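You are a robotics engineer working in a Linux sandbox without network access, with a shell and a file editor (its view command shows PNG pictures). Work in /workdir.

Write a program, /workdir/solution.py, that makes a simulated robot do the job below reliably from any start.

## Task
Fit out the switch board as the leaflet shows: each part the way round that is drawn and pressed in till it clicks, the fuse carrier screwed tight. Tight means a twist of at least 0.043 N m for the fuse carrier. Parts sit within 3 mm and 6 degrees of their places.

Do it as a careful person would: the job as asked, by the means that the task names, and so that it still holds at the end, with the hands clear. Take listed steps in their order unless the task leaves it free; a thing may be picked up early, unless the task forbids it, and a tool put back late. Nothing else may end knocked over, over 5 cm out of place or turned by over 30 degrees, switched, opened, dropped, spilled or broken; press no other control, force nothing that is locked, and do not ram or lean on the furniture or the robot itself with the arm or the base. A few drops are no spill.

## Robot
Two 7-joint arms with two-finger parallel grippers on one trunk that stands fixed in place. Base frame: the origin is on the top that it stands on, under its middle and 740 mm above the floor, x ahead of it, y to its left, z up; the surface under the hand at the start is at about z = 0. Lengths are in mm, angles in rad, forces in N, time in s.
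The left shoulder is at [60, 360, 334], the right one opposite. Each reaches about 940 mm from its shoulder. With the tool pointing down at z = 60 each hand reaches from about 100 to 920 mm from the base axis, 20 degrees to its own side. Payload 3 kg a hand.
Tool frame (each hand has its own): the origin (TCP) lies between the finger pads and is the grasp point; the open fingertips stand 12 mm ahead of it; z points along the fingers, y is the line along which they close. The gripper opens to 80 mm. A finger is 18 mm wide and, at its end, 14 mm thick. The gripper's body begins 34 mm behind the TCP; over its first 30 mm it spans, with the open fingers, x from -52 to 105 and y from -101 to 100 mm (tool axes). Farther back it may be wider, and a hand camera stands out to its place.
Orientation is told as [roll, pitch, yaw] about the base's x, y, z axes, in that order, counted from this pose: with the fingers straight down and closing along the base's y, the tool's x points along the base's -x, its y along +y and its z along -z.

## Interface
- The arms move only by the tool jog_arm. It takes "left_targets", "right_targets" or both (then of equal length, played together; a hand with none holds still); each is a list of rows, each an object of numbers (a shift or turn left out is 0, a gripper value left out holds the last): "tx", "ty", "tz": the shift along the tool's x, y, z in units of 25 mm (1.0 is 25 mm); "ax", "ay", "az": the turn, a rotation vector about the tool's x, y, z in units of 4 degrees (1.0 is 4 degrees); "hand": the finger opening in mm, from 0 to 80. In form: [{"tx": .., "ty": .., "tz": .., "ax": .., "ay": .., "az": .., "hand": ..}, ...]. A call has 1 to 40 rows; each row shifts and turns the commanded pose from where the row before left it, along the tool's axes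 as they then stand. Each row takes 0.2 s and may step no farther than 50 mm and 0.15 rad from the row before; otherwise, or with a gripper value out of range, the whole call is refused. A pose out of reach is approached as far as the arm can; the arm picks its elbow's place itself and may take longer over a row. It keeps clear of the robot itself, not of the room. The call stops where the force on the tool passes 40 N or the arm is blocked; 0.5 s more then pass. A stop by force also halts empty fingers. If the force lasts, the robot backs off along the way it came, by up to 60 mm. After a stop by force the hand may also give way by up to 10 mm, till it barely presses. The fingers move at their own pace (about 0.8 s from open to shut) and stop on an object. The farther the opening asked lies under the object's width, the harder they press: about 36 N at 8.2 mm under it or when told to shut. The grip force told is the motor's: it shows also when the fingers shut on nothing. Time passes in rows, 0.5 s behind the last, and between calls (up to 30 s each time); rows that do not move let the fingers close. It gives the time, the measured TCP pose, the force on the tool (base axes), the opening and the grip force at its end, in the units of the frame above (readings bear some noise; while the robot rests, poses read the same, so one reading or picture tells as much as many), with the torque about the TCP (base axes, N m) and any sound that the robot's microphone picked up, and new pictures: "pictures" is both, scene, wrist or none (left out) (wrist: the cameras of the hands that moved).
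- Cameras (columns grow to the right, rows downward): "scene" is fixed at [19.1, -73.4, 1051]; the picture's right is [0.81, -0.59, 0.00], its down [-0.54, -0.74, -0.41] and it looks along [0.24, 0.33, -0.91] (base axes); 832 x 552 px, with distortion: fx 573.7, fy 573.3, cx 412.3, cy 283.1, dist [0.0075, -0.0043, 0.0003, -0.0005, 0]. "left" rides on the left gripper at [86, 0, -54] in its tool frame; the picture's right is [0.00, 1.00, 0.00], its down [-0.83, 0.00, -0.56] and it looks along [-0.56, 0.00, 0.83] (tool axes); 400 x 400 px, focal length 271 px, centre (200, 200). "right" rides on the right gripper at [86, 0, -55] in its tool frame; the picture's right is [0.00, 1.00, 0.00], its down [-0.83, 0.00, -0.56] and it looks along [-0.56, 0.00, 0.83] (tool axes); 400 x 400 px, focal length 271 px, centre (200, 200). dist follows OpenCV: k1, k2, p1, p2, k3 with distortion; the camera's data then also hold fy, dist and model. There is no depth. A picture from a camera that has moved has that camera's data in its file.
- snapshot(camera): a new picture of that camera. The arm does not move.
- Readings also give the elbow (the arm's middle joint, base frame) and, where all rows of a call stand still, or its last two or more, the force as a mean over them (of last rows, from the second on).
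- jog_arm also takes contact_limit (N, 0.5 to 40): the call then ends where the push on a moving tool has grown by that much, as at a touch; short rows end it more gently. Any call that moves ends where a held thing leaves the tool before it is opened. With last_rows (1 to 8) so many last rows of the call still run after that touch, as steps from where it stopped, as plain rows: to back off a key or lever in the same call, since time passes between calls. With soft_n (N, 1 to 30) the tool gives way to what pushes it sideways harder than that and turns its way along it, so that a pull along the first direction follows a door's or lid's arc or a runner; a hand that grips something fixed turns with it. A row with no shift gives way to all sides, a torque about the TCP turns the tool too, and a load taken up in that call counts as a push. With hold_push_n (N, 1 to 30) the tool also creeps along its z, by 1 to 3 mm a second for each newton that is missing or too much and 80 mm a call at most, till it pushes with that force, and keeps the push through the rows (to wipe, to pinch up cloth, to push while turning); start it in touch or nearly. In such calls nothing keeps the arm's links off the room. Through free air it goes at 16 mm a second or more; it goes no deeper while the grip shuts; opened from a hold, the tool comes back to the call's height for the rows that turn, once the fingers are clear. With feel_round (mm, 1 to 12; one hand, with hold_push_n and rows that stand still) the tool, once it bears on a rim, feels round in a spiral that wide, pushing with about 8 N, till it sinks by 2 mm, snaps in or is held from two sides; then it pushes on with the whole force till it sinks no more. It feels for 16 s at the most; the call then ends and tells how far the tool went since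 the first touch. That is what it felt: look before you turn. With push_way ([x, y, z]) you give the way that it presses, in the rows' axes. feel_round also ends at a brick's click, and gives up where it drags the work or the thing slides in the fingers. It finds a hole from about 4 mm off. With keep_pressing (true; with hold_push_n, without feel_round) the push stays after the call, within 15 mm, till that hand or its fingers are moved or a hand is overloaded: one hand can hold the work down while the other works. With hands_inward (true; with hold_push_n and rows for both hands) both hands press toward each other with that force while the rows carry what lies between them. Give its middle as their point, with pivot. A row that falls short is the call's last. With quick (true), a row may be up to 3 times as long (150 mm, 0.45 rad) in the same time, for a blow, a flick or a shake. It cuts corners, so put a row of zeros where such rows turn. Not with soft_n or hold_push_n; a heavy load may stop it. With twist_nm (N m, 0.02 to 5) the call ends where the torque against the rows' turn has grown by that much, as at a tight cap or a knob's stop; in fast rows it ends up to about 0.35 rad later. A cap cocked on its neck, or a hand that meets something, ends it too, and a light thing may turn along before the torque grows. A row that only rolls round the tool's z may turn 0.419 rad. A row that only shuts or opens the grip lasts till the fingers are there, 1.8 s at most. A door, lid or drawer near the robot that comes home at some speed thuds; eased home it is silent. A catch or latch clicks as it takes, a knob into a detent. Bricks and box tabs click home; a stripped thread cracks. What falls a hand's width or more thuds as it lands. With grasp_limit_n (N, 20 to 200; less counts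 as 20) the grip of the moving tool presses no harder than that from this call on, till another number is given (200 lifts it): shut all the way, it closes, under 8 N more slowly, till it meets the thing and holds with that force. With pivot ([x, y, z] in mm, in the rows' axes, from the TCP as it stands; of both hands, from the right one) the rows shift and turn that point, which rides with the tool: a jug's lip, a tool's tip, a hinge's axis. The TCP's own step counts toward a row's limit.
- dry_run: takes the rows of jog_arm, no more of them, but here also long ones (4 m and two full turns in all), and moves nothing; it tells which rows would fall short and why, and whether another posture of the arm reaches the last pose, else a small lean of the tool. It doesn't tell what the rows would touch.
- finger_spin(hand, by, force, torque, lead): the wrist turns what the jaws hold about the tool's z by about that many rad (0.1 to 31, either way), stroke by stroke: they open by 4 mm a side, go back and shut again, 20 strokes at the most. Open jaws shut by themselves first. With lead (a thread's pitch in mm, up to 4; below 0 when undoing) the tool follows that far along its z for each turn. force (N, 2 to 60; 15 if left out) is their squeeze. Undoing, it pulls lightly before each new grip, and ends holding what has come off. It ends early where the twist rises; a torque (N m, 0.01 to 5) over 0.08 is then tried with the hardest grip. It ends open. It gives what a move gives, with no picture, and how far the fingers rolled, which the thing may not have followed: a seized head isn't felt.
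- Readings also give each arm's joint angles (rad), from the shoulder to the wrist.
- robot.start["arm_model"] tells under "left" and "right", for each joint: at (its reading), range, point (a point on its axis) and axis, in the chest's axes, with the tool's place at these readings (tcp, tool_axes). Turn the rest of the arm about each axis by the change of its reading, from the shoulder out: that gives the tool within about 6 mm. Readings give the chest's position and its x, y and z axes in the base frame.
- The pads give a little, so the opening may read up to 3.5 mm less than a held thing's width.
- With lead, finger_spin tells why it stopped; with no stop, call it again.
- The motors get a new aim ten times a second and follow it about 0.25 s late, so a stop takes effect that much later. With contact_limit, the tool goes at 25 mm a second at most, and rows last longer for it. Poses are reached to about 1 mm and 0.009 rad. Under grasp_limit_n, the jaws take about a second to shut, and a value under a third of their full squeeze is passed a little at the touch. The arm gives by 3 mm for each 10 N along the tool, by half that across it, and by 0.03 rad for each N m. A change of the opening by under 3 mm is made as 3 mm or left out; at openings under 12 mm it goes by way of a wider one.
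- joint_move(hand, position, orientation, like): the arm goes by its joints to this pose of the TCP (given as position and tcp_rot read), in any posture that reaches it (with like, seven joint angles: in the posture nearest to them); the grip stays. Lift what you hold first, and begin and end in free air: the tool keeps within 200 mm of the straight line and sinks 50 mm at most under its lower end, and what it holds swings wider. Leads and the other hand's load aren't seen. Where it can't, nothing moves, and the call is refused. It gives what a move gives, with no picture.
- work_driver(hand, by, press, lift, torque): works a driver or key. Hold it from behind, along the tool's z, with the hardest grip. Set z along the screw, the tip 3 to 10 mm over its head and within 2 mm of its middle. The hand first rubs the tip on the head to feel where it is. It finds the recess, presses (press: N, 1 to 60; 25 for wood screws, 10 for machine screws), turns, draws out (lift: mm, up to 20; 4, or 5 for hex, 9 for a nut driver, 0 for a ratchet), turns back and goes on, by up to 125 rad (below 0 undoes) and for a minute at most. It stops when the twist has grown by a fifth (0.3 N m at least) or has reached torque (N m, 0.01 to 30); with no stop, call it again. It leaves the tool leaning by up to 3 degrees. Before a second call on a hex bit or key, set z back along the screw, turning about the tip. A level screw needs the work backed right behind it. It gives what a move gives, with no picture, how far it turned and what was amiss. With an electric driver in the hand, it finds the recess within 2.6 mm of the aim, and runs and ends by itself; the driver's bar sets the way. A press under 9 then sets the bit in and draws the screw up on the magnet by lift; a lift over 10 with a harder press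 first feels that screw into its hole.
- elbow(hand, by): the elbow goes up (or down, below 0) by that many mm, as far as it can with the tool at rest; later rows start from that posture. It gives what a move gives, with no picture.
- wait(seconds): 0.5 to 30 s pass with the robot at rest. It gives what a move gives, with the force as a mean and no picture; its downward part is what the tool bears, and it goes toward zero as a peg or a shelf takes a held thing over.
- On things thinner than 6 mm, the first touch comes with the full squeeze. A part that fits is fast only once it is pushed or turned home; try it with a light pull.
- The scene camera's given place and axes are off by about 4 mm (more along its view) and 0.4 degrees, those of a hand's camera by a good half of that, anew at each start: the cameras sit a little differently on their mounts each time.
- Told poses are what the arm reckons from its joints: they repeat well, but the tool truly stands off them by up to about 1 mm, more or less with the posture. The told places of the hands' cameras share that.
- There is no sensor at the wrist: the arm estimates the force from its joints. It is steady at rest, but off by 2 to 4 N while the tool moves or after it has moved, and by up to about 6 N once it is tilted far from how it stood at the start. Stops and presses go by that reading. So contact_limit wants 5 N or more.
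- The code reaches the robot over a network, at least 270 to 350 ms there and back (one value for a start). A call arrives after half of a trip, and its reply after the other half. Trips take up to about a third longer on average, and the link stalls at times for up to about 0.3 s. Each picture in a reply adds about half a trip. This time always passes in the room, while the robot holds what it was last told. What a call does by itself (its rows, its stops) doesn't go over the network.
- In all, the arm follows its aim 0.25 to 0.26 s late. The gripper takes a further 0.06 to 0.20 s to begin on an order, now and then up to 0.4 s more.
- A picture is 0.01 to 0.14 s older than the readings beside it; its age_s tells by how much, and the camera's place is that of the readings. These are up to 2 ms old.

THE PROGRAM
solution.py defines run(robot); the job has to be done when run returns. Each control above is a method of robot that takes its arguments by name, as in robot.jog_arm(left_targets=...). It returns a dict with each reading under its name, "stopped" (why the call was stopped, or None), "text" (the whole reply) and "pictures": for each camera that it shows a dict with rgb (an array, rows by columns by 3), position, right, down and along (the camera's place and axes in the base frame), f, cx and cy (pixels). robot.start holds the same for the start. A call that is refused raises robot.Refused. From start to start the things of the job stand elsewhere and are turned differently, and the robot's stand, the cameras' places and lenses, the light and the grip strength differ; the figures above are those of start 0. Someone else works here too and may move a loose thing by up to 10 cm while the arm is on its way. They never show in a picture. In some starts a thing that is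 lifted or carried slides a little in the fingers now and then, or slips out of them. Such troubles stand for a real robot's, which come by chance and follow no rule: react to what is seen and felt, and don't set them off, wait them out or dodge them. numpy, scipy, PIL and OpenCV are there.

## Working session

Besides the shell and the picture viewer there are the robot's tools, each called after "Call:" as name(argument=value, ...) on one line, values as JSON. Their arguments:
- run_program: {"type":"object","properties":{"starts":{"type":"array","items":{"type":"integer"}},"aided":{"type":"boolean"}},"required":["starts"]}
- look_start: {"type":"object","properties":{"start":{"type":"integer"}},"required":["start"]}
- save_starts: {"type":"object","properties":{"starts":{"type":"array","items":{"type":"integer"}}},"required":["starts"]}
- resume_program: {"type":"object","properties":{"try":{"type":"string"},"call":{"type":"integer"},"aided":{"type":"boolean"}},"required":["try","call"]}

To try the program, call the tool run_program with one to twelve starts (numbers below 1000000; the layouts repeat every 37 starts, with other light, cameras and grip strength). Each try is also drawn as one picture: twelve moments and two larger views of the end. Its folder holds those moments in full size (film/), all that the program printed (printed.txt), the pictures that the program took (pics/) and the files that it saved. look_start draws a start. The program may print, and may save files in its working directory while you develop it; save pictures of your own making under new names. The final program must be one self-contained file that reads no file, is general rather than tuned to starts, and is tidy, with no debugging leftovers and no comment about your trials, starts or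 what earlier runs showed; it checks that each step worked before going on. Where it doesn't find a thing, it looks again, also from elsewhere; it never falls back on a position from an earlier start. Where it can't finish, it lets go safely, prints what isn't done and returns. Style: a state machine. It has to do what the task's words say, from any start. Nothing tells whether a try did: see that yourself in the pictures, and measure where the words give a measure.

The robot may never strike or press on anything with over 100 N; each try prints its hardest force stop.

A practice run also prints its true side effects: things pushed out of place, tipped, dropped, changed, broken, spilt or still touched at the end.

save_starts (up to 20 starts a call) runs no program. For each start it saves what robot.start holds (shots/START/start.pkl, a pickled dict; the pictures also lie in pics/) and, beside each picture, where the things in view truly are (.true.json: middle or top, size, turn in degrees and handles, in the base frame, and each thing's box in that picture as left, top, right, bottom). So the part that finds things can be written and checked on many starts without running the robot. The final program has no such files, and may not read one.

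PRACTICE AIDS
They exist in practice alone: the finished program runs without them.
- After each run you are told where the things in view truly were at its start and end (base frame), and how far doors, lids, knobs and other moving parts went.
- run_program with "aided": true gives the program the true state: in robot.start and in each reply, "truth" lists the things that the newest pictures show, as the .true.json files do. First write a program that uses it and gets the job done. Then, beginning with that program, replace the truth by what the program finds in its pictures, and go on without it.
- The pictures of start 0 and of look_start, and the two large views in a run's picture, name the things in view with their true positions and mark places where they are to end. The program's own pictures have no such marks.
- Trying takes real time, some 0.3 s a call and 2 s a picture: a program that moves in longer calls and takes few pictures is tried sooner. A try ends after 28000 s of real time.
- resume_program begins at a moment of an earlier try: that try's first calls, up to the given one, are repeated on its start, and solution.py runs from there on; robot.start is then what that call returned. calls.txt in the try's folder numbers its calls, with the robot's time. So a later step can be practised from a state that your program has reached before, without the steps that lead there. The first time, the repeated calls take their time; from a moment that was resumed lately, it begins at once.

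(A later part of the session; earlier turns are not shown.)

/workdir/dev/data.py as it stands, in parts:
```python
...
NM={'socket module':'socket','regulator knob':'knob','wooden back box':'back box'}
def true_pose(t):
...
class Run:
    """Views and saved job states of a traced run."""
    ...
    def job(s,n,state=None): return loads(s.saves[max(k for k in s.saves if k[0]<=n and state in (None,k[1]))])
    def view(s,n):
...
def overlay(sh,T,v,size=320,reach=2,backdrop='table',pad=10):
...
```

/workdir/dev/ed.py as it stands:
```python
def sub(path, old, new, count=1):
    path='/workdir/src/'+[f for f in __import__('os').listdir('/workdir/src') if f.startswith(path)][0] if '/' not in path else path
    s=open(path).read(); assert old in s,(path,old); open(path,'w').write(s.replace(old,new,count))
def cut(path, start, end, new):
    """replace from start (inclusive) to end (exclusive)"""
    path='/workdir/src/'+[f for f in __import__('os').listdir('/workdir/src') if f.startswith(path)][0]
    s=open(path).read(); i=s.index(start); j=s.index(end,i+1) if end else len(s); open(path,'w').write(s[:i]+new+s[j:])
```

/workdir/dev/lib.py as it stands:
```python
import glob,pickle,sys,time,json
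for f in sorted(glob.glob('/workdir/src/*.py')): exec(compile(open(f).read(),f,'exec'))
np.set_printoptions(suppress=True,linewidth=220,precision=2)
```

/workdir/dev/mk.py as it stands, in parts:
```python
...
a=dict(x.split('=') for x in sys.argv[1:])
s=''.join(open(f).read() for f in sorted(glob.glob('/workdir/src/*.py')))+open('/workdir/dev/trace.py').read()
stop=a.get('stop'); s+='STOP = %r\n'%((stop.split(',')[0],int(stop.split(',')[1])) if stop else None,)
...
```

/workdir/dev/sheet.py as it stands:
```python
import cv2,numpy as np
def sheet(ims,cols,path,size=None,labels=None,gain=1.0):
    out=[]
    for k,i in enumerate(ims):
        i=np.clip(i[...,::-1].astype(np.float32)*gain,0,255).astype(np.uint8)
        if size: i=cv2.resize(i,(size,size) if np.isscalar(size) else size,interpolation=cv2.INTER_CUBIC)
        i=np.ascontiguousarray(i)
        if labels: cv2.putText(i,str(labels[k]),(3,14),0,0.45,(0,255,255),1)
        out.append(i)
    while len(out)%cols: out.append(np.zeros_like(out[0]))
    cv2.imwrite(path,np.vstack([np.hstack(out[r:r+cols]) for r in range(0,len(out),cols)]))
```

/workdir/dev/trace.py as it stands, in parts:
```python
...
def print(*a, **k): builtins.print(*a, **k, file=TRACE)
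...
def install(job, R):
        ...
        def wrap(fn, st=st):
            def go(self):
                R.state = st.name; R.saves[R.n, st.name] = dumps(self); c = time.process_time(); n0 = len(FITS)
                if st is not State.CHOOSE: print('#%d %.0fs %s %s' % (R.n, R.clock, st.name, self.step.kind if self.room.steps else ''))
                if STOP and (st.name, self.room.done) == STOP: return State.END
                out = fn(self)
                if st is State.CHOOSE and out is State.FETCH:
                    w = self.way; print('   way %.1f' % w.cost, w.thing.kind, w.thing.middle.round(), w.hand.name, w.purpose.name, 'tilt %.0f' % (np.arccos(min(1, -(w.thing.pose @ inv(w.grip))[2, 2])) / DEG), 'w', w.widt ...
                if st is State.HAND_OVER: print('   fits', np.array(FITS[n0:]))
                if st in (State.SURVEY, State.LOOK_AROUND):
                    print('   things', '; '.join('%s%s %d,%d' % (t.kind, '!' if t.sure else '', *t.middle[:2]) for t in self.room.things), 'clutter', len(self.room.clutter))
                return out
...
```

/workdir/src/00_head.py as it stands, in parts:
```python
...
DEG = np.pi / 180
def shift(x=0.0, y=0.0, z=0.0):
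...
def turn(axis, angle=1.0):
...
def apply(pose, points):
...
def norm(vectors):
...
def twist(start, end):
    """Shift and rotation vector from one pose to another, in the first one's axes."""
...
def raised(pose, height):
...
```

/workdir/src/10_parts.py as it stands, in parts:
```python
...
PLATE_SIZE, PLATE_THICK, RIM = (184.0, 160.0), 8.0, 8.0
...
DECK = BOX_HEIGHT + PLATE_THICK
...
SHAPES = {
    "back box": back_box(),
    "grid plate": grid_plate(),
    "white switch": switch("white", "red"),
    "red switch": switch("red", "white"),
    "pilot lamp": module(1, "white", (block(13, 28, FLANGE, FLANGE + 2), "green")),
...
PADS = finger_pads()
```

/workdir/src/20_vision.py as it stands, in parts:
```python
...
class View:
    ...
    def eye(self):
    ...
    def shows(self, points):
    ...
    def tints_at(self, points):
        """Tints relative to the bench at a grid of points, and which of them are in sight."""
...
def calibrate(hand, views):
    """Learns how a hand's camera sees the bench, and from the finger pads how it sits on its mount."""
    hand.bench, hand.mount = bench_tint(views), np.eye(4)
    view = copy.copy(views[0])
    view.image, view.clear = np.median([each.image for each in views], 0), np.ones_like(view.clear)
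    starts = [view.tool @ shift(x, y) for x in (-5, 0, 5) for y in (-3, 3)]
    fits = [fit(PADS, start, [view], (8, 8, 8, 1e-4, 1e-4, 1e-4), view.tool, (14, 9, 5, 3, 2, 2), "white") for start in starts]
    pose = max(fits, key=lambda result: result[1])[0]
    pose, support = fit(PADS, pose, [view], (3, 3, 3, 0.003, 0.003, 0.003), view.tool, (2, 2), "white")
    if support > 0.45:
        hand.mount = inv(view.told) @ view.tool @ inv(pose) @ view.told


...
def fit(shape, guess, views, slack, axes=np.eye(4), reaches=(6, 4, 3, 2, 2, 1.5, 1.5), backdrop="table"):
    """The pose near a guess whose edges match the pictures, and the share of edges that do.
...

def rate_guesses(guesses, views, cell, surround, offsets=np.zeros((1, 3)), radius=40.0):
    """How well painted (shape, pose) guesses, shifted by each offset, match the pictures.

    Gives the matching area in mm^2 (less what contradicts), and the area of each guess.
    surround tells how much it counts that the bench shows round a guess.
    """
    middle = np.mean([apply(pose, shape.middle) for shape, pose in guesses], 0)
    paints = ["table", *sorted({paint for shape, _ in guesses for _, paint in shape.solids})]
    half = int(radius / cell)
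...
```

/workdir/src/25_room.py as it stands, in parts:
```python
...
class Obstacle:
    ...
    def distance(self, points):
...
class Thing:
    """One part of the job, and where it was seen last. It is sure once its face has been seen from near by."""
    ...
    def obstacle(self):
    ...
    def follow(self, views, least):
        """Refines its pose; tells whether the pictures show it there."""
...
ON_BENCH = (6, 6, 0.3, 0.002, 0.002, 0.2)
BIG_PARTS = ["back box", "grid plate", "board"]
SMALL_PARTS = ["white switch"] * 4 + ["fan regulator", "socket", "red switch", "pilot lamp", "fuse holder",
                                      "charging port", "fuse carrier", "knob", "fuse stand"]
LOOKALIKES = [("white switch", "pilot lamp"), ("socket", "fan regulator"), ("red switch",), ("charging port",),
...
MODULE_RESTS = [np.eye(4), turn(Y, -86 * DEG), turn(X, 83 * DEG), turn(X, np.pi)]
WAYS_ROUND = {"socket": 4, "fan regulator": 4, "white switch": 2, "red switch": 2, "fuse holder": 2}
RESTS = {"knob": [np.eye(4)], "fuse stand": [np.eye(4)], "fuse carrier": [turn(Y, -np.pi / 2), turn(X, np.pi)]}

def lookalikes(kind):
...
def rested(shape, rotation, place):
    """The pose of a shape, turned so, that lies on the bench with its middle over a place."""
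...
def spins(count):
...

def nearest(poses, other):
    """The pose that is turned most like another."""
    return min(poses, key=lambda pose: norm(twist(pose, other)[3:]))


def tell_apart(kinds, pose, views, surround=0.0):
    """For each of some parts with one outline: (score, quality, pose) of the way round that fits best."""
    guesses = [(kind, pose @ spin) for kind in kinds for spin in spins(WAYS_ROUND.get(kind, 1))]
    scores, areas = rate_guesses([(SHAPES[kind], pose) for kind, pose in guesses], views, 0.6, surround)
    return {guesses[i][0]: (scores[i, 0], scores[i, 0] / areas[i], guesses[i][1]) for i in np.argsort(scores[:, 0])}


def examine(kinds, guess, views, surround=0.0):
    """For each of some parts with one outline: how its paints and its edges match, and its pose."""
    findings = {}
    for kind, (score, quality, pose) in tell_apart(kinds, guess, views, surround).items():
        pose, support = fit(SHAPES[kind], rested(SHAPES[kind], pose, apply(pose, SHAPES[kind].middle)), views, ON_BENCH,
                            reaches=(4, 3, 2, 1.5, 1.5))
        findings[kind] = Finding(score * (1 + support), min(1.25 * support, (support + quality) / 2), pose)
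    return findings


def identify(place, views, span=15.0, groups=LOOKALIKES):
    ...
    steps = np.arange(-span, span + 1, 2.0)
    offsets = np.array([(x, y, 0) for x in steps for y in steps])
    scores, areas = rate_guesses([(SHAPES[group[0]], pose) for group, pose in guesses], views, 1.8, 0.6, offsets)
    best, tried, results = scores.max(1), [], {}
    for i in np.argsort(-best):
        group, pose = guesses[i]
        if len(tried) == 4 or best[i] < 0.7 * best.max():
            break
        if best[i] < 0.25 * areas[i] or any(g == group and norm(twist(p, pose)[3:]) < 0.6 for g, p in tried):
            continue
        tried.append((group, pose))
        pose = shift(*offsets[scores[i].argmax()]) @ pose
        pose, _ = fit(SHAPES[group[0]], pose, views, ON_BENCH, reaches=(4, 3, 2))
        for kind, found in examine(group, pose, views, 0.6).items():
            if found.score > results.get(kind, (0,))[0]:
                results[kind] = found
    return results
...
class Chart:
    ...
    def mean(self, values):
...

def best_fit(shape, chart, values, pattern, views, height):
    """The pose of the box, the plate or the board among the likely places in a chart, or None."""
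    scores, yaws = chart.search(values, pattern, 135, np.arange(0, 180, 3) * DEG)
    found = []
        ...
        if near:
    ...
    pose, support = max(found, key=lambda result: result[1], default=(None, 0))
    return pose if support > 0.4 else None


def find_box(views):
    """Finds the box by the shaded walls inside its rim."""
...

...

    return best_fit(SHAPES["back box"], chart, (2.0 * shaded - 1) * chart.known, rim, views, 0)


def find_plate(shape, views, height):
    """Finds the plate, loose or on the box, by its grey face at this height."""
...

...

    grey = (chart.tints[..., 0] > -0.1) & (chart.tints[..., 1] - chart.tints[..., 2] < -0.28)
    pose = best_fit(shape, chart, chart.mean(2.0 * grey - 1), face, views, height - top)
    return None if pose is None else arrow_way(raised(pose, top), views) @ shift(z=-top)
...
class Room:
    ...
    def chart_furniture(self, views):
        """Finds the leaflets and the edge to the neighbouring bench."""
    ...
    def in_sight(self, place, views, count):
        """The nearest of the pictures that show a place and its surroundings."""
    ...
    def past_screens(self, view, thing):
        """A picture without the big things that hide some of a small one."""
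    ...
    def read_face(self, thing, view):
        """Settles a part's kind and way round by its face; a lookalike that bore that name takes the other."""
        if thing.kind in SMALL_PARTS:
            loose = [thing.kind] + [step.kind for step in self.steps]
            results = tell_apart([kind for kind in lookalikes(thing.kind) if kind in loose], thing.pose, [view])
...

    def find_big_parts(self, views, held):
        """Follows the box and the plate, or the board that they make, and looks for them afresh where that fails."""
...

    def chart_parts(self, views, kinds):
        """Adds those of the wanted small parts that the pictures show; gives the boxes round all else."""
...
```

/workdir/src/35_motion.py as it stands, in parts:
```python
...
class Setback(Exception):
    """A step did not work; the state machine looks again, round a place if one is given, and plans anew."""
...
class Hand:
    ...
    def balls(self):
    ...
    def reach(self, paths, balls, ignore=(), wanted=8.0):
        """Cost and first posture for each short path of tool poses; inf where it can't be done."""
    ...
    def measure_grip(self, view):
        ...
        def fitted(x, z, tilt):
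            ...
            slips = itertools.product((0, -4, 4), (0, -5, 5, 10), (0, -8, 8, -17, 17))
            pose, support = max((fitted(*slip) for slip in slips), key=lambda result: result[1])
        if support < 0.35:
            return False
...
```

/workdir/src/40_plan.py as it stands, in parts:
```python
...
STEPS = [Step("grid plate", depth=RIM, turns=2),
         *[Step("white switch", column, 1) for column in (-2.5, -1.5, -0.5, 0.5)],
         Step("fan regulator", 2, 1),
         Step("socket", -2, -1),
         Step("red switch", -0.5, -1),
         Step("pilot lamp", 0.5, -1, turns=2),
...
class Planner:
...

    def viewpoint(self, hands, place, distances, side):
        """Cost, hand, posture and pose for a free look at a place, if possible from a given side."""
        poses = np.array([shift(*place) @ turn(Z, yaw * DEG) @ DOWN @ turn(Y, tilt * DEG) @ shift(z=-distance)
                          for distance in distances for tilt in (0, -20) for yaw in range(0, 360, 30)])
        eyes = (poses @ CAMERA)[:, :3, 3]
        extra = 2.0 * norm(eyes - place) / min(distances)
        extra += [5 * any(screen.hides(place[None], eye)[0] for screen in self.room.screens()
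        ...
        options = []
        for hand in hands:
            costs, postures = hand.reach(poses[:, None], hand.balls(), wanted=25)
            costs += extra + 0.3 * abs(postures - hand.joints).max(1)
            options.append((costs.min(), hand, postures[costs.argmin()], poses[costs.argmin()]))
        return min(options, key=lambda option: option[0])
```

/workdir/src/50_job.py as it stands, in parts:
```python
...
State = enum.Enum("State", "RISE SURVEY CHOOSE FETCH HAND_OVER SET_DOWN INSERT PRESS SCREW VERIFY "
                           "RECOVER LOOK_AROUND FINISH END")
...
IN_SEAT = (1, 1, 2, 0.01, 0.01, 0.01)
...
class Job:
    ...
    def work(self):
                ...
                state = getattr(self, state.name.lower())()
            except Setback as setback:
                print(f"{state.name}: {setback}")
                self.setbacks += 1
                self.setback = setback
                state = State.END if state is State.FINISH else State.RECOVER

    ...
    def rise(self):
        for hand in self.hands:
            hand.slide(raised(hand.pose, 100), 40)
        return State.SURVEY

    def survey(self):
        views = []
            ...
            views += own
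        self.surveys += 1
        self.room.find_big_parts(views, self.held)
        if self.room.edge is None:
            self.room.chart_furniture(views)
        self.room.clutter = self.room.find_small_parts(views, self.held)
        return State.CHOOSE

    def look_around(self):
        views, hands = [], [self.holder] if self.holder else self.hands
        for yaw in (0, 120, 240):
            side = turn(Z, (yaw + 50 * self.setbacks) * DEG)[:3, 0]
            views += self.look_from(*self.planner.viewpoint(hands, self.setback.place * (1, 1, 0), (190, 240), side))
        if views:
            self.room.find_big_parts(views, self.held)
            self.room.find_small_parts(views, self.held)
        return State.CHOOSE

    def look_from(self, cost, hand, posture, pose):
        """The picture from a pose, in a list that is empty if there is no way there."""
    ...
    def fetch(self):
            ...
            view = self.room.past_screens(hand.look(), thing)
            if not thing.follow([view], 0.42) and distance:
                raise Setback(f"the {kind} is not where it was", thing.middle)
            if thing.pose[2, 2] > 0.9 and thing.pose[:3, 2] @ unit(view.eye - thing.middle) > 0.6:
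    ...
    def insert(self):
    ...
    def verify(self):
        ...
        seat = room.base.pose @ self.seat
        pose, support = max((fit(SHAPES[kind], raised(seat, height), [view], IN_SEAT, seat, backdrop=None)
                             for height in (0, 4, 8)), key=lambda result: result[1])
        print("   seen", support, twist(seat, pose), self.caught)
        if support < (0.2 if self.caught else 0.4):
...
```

View /tmp/a.png

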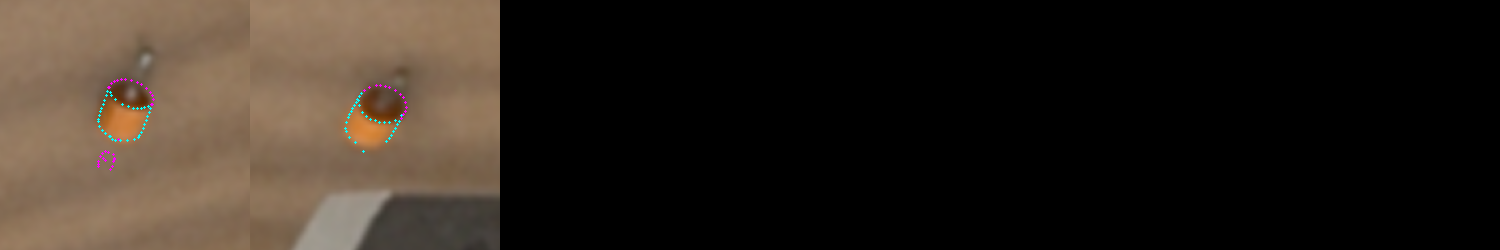

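```bash
cd /workdir && cat > /tmp/e.py <<'E'
import sys; sys.path.insert(0,'dev')
from ed import *
sub('25','best[i] < 0.25 * areas[i]','best[i] < 0.15 * areas[i]')
sub('25','''WAYS_ROUND = {"socket": 4, "fan regulator": 4, "white switch": 2, "red switch": 2, "fuse holder": 2}
''','')
sub('25','''def nearest(poses''','''# The turns that change a part's marks, or where the carrier's fuse is, but hardly its outline.
WAYS_ROUND = {"socket": spins(4), "fan regulator": spins(4), "white switch": spins(2), "red switch": spins(2),
              "fuse holder": spins(2), "fuse carrier": [np.eye(4), shift(z=15) @ turn(X, np.pi)]}


def nearest(poses''')
sub('25','for spin in spins(WAYS_ROUND.get(kind, 1))]','for spin in WAYS_ROUND.get(kind, spins(1))]')
sub('25','''        if thing.kind in SMALL_PARTS:
            loose =''','''        if thing.kind in MODULES:
            loose =''')
sub('25','''SMALL_PARTS = ["white switch"] * 4 + ["fan regulator", "socket", "red switch", "pilot lamp", "fuse holder",
                                      "charging port", "fuse carrier", "knob", "fuse stand"]''','''MODULES = ["white switch"] * 4 + ["fan regulator", "socket", "red switch", "pilot lamp", "fuse holder", "charging port"]
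SMALL_PARTS = MODULES + ["fuse carrier", "knob", "fuse stand"]''')
# big parts: only what is near the place of trouble, only from good views
cut('25','    def find_big_parts','    def chart_parts','''    def near(self, place):
        """The things that may have been moved from, or to, a place; all of them if none is given."""
        return [thing for thing in self.things if place is None or thing.obstacle().distance(place) < 120]

    def find_big_parts(self, views, held, place=None):
        """Follows the box and the plate, or the board that they make, and looks for them afresh where that fails."""
        joined = self.base is not None and self.base.kind == "board"
        for kind in ["board"] if joined else BIG_PARTS[:2]:
            thing = next((thing for thing in self.things + held if thing.kind == kind), None)
            if thing is not None:
                good = [view for view in views if view.shows(apply(thing.pose, thing.shape.corners)).mean() > 0.5]
                if thing not in self.near(place) or not good or thing.follow(good, 0.5):
                    continue
            if kind == "back box":
                pose = find_box(views)
            else:
                pose = find_plate(*(thing.shape, views, DECK) if joined else (SHAPES[kind], views, PLATE_THICK + RIM))
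            if pose is not None and thing is None:
                self.things.append(Thing(kind, pose))
            elif pose is not None:
                thing.pose = nearest([pose @ spin for spin in spins(2)], thing.pose)
        self.base = next((thing for thing in self.things + held if thing.kind in ("back box", "board")), None)

    def find_small_parts(self, views, held, place=None):
        """Drops the parts that are gone from their places and looks for all that are missing."""
        for thing in self.near(place):
            good = [view for view in self.in_sight(thing.middle, views, 3) if norm(view.eye - thing.middle) < 400]
            if thing.kind in SMALL_PARTS and good and not thing.follow(good, 0.33):
                self.things.remove(thing)
        known = collections.Counter(each.kind for each in self.things + held + STEPS[:self.done])
        return self.chart_parts(views, list((collections.Counter(SMALL_PARTS) - known).elements()))

''')
sub('25','pose if support > 0.4 else None','pose if support > 0.43 else None')
sub('50','''        self.surveys += 1
        self.room.find_big_parts(views, self.held)
        if self.room.edge is None:
            self.room.chart_furniture(views)
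        self.room.clutter = self.room.find_small_parts(views, self.held)
        return''','''        self.room.find_big_parts(views, self.held)
        if not self.surveys:
            self.room.chart_furniture(views)
        others = self.room.find_small_parts(views, self.held)
        if not self.surveys:
            self.room.clutter = others
        self.surveys += 1
        return''')
cut('50','    def look_around','    def look_from','''    def look_around(self):
        views, place = [], self.setback.place * (1, 1, 0)
        for yaw in (0, 120, 240):
            side = turn(Z, (yaw + 50 * self.setbacks) * DEG)[:3, 0]
            views += self.look_from(*self.planner.viewpoint(place, side))
        if views:
            self.room.find_big_parts(views, self.held, place)
            self.room.find_small_parts(views, self.held, place)
        return State.CHOOSE

''')
sub('40','''    def viewpoint(self, hands, place, distances, side):''','''    def viewpoint(self, place, side):''')
sub('40','for distance in distances for','for distance in (190, 240) for')
sub('40','extra = 2.0 * norm(eyes - place) / min(distances)','extra = norm(eyes - place) / 95')
sub('40','''        for hand in hands:
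            costs, postures = hand.reach(poses[:, None], hand.balls(), wanted=25)
            costs += extra + 0.3 * abs(postures - hand.joints).max(1)
''','''        for hand in self.hands:
            costs, postures = hand.reach(poses[:, None], hand.balls(), wanted=25)
            hindered = hand.load.kind in BIG_PARTS if hand.load else hand.partner.load is not None
            costs += extra + 0.3 * abs(postures - hand.joints).max(1) + (0, 20 if hand.load else 10)[hindered]
''')
sub('50','''            if not thing.follow([view], 0.42) and distance:
''','''            if not thing.follow([view], 0.42 if distance else 0.3):
''')
sub('35','''            pose, support = max((fitted(*slip) for slip in slips), key=lambda result: result[1])''','''            pose, support = max((fitted(*slip) for slip in slips),
                                key=lambda result: result[1] - 0.3 * norm(twist(result[0], pose)[3:]))''')
E
python3 /tmp/e.py; python3 dev/surv.py 027_start43 027_start46 016 | cut -c1-200; cat > dev/fol.py <<'E'
"""re-run follow on every FETCH look; list weak or wrong ones"""
exec(open('dev/data.py').read())
rows=[]
for a in sys.argv[1:]:
  for d in sorted(glob.glob(f'runs/{a}*')):
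    R=Run(d.split('/')[-1]); prev=None
    for n in sorted(R.looks):
        if R.looks[n]['state']!='FETCH': continue
        j=R.job(n-1,'FETCH'); t=j.way.thing; second=prev is not None and prev[0]==max(k for k in R.saves if k[0]<n and k[1]=='FETCH')
        if second: t.pose=prev[1]
        v=j.room.past_screens(R.view(n),t); lo,hi=0,1; p0=t.pose
        M=[]; ex=examine
        def examine(*a,**k):
            r=ex(*a,**k); M.append(max(f.match for f in r.values())); return r
        ok=t.follow([v],0.0); examine=ex
        m=M[0] if M else fit(t.shape,t.pose,[v],ON_BENCH,reaches=(1.5,))[1]
        T=[x for x in v.rec['truth'] if NM.get(x['name'],x['name']) in (lookalikes(t.kind) or (t.kind,))]
        e=min([norm((np.array(x['centre'])-t.middle)[:2]) for x in T],default=99)
        prev=(max(k for k in R.saves if k[0]<n and k[1]=='FETCH'),t.pose); rows.append((round(float(m),2),round(float(e),1),t.kind,d[-11:],n,int(second)))
good=[r for r in rows if r[1]<5]; print(len(good),'median err',np.median([r[1] for r in good]),'weakest',sorted(good)[:10]); print('worst err',sorted(good,key=lambda r:-r[1])[:5]); print('absent, strongest',sorted([r for r in rows if r[1]>=5],reverse=True)[:8])
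E
python3 dev/fol.py 026 027
```

```text
027_start43 14s sheets 2 [[1.0, -3.0], [1.0, 2.0]] caps missed 0/8 clutter 20 ['fuse carrier off 19 178'] 
027_start46 19s sheets 2 [[-2.0, 1.0], [-1.0, 5.0]] caps missed 0/6 clutter 21 [] 
016_start15 12s sheets 2 [[3.0, 1.0]] caps missed 0/7 clutter 15 ['white switch off 1 176'] 
345 median err 0.6 weakest [(0.45, 1.3, 'red switch', '027_start46', 590, 1), (0.47, 0.9, 'socket', '027_start43', 65, 1), (0.48, 1.1, 'knob', '027_start41', 682, 1), (0.5, 1.2, 'knob', '027_start43', 736, 1), (0.53, 0.4, 'red switch', '/026_start5', 63, 1), (0.55, 0.4, 'charging port', '/026_start5', 79, 1), (0.55, 1.0, 'fuse carrier', '/026_start3', 524, 1), (0.55, 2.0, 'white switch', '027_start46', 195, 1), (0.56, 0.8, 'fuse carrier', '027_start41', 620, 0), (0.57, 0.4, 'white switch', '027_start46', 175, 0)]
worst err [(0.65, 2.4, 'back box', '027_start41', 50, 1), (0.62, 2.2, 'red switch', '027_start46', 605, 1), (0.79, 2.1, 'white switch', '027_start46', 495, 0), (0.55, 2.0, 'white switch', '027_start46', 195, 1), (0.72, 2.0, 'red switch', '027_start46', 603, 0)]
absent, strongest [(0.59, 19.9, 'fuse carrier', '/026_start1', 509, 1), (0.56, 20.3, 'fuse carrier', '027_start43', 690, 1), (0.52, 19.2, 'fuse carrier', '027_start37', 559, 1), (0.44, 14.5, 'fuse carrier', '027_start43', 679, 0), (0.35, 19.7, 'fuse carrier', '027_start41', 622, 1), (0.26, 123.1, 'white switch', '027_start44', 261, 0), (0.22, 274.8, 'white switch', '027_start44', 453, 0), (0.19, 818.5, 'pilot lamp', '027_start46', 777, 0)]
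```

```bash
cd /workdir && cat > /tmp/a.py <<'E'
exec(open('dev/data.py').read())
ims=[];lab=[]; sh=SHAPES['fuse carrier']
for name,ns in (('027_start43',(679,688,690)),('026_start1',(507,509)),('027_start37',(557,559)),('027_start41',(620,622)),('026_start3',(522,524))):
    R=Run(name)
    for n in ns:
        if n not in R.looks: continue
        v=R.view(n); t=[x for x in v.rec['truth'] if x['name']=='fuse carrier'][0]; P=true_pose(t)[1]
        out=[]
        for F in WAYS_ROUND['fuse carrier']:
            p,s=fit(sh,rested(sh,P@F,apply(P@F,sh.middle)),[v],ON_BENCH); sc,ar=rate_guesses([(sh,p)],[v],0.6,0.0); out.append((round(s,2),round(sc[0,0]),round(ar[0])))
            if len(out)==1: ims.append(overlay(sh,p,v,size=250,pad=14)); p0=p
        tt,_=v.tints_at(apply(p0,np.array([[(2.4,0,-17.5),(2.4,0,-10),(2.4,0,-2.5)]])))
        print(name,n,out,*tt[0])
sheet(ims,6,'/tmp/a.png')
E
python3 /tmp/a.py
```

```text
027_start43 679 [(np.float64(0.64), 244, 335), (np.float64(0.47), 173, 331)] [ 0.51 -0.24  0.24] [-0.32 -0.09  0.11] [ 0.51 -0.23  0.24]
027_start43 688 [(np.float64(0.74), 199, 354), (np.float64(0.6), 221, 383)] [ 0.07 -0.23  0.17] [-0.7  -0.11  0.08] [-0.29 -0.09  0.17]
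027_start43 690 [(np.float64(0.64), 157, 332), (np.float64(0.57), 227, 392)] [-0.5  -0.2  -0.07] [-1.41 -0.03 -0.38] [-0.68  0.2  -0.07]
026_start1 507 [(np.float64(0.09), -221, 321), (np.float64(0.03), -201, 319)] [-0.45 -0.   -0.02] [-1.06  0.47 -0.89] [-0.45  0.02  0.09]
026_start1 509 [(np.float64(0.07), -200, 329), (np.float64(0.0), -196, 336)] [-0.69  0.01 -0.03] [-1.09  0.52 -0.99] [-0.93  0.38 -0.43]
027_start37 557 [(np.float64(0.14), -171, 324), (np.float64(0.0), -182, 319)] [-0.41 -0.01 -0.01] [-0.82  0.21 -0.19] [-0.68  0.18 -0.13]
027_start37 559 [(np.float64(0.15), -157, 333), (np.float64(0.07), -207, 336)] [-0.61  0.   -0.04] [-1.13  0.28 -0.32] [-0.87  0.47 -0.72]
027_start41 620 [(np.float64(0.57), 197, 353), (np.float64(0.47), 195, 389)] [ 0.   -0.24  0.14] [-0.83 -0.06 -0.02] [-0.21 -0.1   0.16]
027_start41 622 [(np.float64(0.46), 107, 333), (np.float64(0.34), 137, 389)] [-0.11 -0.24  0.17] [-1.64 -0.01 -0.44] [-0.89  0.28 -0.13]
026_start3 522 [(np.float64(0.11), -191, 325), (np.float64(0.0), -179, 326)] [-0.44  0.02 -0.02] [-0.85  0.49 -0.62] [-0.48  0.01  0.08]
026_start3 524 [(np.float64(0.08), -148, 336), (np.float64(0.0), -143, 334)] [-0.49  0.03 -0.06] [-0.98  0.4  -0.51] [-0.75  0.31 -0.25]
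```

View /tmp/a.png

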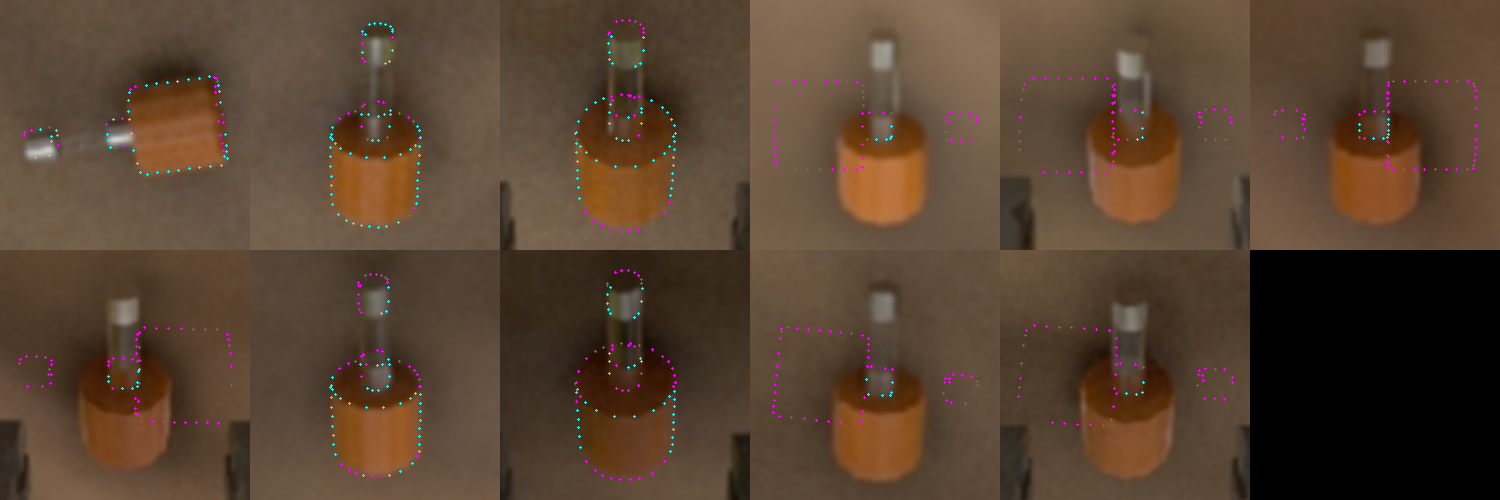

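```bash
cd /workdir && cat > /tmp/e.py <<'E'
import sys; sys.path.insert(0,'dev')
from ed import *
cut('25','# The turns that change a part','def nearest','')
sub('25','''RESTS = {"knob"''','''WAYS_ROUND = {"socket": 4, "fan regulator": 4, "white switch": 2, "red switch": 2, "fuse holder": 2}
END_FOR_END = shift(z=15) @ turn(X, np.pi)
RESTS = {"knob"''')
sub('25','for spin in WAYS_ROUND.get(kind, spins(1))]','for spin in spins(WAYS_ROUND.get(kind, 1))]')
sub('25','''        pose, support = fit(SHAPES[kind], rested(SHAPES[kind], pose, apply(pose, SHAPES[kind].middle)), views, ON_BENCH,
                            reaches=(4, 3, 2, 1.5, 1.5))
''','''        shape, starts = SHAPES[kind], [pose] + [pose @ END_FOR_END] * (kind == "fuse carrier")
        pose, support = best_fit(shape, [rested(shape, start, apply(start, shape.middle)) for start in starts], views,
                                 ON_BENCH, reaches=(4, 3, 2, 1.5, 1.5))
''')
sub('25','def best_fit(shape, chart,','def locate(shape, chart,')
sub('25','return best_fit(SHAPES["back box"], chart','return locate(SHAPES["back box"], chart')
sub('25','pose = best_fit(shape, chart, chart.mean','pose = locate(shape, chart, chart.mean')
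sub('20','''def rate_guesses(''','''def best_fit(shape, guesses, *arguments, **options):
    return max((fit(shape, guess, *arguments, **options) for guess in guesses), key=lambda result: result[1])


def rate_guesses(''')
sub('20','''    fits = [fit(PADS, start, [view], (8, 8, 8, 1e-4, 1e-4, 1e-4), view.tool, (14, 9, 5, 3, 2, 2), "white") for start in starts]
    pose = max(fits, key=lambda result: result[1])[0]
''','''    pose, _ = best_fit(PADS, starts, [view], (8, 8, 8, 1e-4, 1e-4, 1e-4), view.tool, (14, 9, 5, 3, 2, 2), "white")
''')
sub('50','''        pose, support = max((fit(SHAPES[kind], raised(seat, height), [view], IN_SEAT, seat, backdrop=None)
                             for height in (0, 4, 8)), key=lambda result: result[1])
''','''        pose, support = best_fit(SHAPES[kind], [raised(seat, height) for height in (0, 4, 8)], [view], IN_SEAT, seat,
                                 backdrop=None)
''')
sub('50','''            except Setback as setback:
                print(f"{state.name}: {setback}")
                self.setbacks += 1
                self.setback = setback
''','''            except Exception as error:
                print(f"{state.name}: {error}")
                self.setbacks += 1
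                self.setback = error if isinstance(error, Setback) else Setback(error)
''')
sub('/workdir/dev/trace.py','''                out = fn(self)
''','''                try: out = fn(self)
                except Setback: raise
                except Exception: print('CRASH', traceback.format_exc()[-700:]); raise
''')
E
python3 /tmp/e.py; python3 dev/surv.py 027_start43 | cut -c1-200; python3 dev/fol.py 026 027 | cut -c1-520; cat dev/plan1.py dev/lay.py
```

```text
027_start43 15s sheets 2 [[1.0, -3.0], [1.0, 2.0]] caps missed 0/8 clutter 20 [] 
349 median err 0.6 weakest [(0.39, 0.2, 'fuse carrier', '027_start41', 622, 1), (0.45, 1.3, 'red switch', '027_start46', 590, 1), (0.47, 0.9, 'socket', '027_start43', 65, 1), (0.48, 1.1, 'knob', '027_start41', 682, 1), (0.5, 1.2, 'knob', '027_start43', 736, 1), (0.53, 0.4, 'red switch', '/026_start5', 63, 1), (0.53, 1.1, 'fuse carrier', '027_start37', 559, 1), (0.54, 1.0, 'fuse carrier', '/026_start3', 524, 1), (0.55, 0.4, 'charging port', '/026_start5', 79, 1), (0.55, 0.8, 'fuse carrier', '027_start41', 620, 0)]
worst err [(0.65, 2.4, 'back box', '027_start41', 50, 1), (0.62, 2.2, 'red switch', '027_start46', 605, 1), (0.79, 2.1, 'white switch', '027_start46', 495, 0), (0.55, 2.0, 'white switch', '027_start46', 195, 1), (0.72, 2.0, 'red switch', '027_start46', 603, 0)]
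absent, strongest [(0.37, 14.5, 'fuse carrier', '027_start43', 679, 0), (0.26, 123.1, 'white switch', '027_start44', 261, 0), (0.22, 274.8, 'white switch', '027_start44', 453, 0), (0.19, 818.5, 'pilot lamp', '027_start46', 777, 0), (0.19, 427.7, 'white switch', '027_start46', 163, 0), (0.19, 234.2, 'white switch', '027_start44', 275, 0), (0.16, 665.4, 'pilot lamp', '027_start46', 848, 0), (0.15, 819.1, 'pilot lamp', '027_start46', 812, 0)]
exec(open('dev/lay.py').read())
def simulate(job,s):
    room=job.room; P=job.planner; out=[]; t0=time.time(); n=0
    while room.steps and n<30:
        step=room.steps[0]; parts=[t for t in room.things if t.kind==step.kind]
        if parts:
            way=P.preparation() if room.done<2 else NO_WAY; tag='P' if way else ''
            way=way or P.next_way(parts); th=way.thing or parts[0]
            txt='%s%s%s%s %.1f'%(tag,'B'*bool(way.spare),th.kind.split()[-1][:4],tuple(th.middle[:2].round().astype(int).tolist()),way.cost)
            if way and way.purpose is State.SET_DOWN:
                room.things.remove(th)
                poses,later=P.destinations(th,th.pose,way.spare); c,_=P.grasp_costs(way.hand,th,poses,[way.grip]*len(poses),way.width)
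                th.pose=poses[(c+later).argmin()]; n+=1; room.things.append(th)
                out.append(txt+('>%d,%d'%tuple(th.middle[:2]) if th is room.base else '')); continue
            room.things.remove(th)
            if way.cost>3.5: out.append(txt+'!!'*(not way))
        room.done+=1; room.base.kind='board'; room.base.shape=board(STEPS[:room.done])
    print(s,' '.join(out).replace(', ',','),'%.0fs'%(time.time()-t0),flush=True)
for s in sys.argv[1:]:
    if '_' in s:
        R=Run(s); job=R.job(min(k[0] for k in R.saves if k[1]=='CHOOSE'),'CHOOSE'); job.planner.site=None
    else: job=layout(int(s))
    simulate(job,s)
exec(open('dev/data.py').read())
class Fake:
    Refused=RuntimeError
    def __init__(s,start): s.start=start
def layout(s):
    T={}
    for f in glob.glob(f'shots/{s}/pics/*.true.json'):
        d=json.load(open(f)); d=d if isinstance(d,list) else d.get('things',d)
        for t in d: T[(t['name'],tuple(round(x) for x in t['centre']))]=t
    job=Job(Fake(pickle.load(open(f'shots/{s}/start.pkl','rb')))); room=job.room; room.leaflets=[]
    for t in T.values():
        t.setdefault('tilt',0)
        if NM.get(t['name'],t['name']) in SHAPES and abs(t['centre'][2])<30:
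            n,p=true_pose(t); room.things.append(Thing(n,rested(SHAPES[n],p,t['centre'])))
        elif abs(t['centre'][2]-133)<3: room.leaflets.append(leaflet(shift(*t['centre'][:2])@turn(Z,(t['yaw']+90)*DEG)@shift(-97)))
    ys=[t.middle[1]+(110 if t.kind in BIG_PARTS else 45) for t in room.things]
    room.edge=max(max(ys),545); room.neighbour=Obstacle.between((0,room.edge+85,0),(725,2000,115))
    room.base=next(t for t in room.things if t.kind=='back box')
    for h in job.hands: put(h,h.parked)
    return job
def put(h,q):
    P=h.arm.tool_poses(q[None])[0]; h.readings[h.name+'_joint angles']=q; h.readings[h.name+'_position']=P[:3,3]; h.readings[h.name+'_tcp_rot']=Rotation.from_matrix((P@DOWN)[:3,:3]).as_euler('xyz')
```

```bash
cd /workdir && export OMP_NUM_THREADS=1 OPENBLAS_NUM_THREADS=1; (python3 dev/plan1.py 0 1 2 3 4 5 6 7 8 9 10 11 12 > /tmp/p1.txt 2>&1 &  python3 dev/plan1.py 13 14 15 16 17 18 19 20 21 22 23 24 > /tmp/p2.txt 2>&1; wait); cat /tmp/p1.txt /tmp/p2.txt | python3 -c "
import sys,re
for l in sys.stdin:
    it=re.findall(r'(\S+?)\((.*?)\) (\S+)',l)
    print(l.split()[0],len(it),'moves;',' '.join(f'{a}({b}) {c}' for a,b,c in it if '!!' in c or '>' in c or float(re.sub('[>!].*','',c))>4.2),l.split()[-1])"
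```

```text
0 5 moves; Pcarr(233,427) 4.8 plat(419,453) 4.5 16s
1 4 moves;  15s
2 6 moves;  16s
3 7 moves;  19s
4 6 moves; PBbox(345,261) 1.3>510,-180 33s
5 8 moves; Pbox(357,441) 1.4>340,-20 31s
6 6 moves; Pbox(413,530) 1.4>330,-100 20s
7 8 moves; sock(443,57) 4.4 33s
8 3 moves;  12s
9 5 moves; Pbox(415,456) 2.0>310,-100 21s
10 4 moves;  17s
11 6 moves; Pcarr(85,37) 5.1 22s
12 6 moves;  22s
13 8 moves;  22s
14 6 moves;  24s
15 3 moves; Pbox(240,342) 1.4>340,-70 19s
16 6 moves;  27s
17 6 moves;  16s
18 3 moves; Pbox(354,451) 1.3>500,-110 17s
19 3 moves; Pbox(358,430) 1.4>330,-90 hold(179,417) 4.4 18s
20 7 moves;  25s
21 3 moves;  13s
22 3 moves; plat(365,428) 4.4 12s
23 3 moves;  13s
24 2 moves; carr(492,160) 4.3 12s
```

```bash
cd /workdir; python3 dev/mk.py
```

```text
(no output)
```

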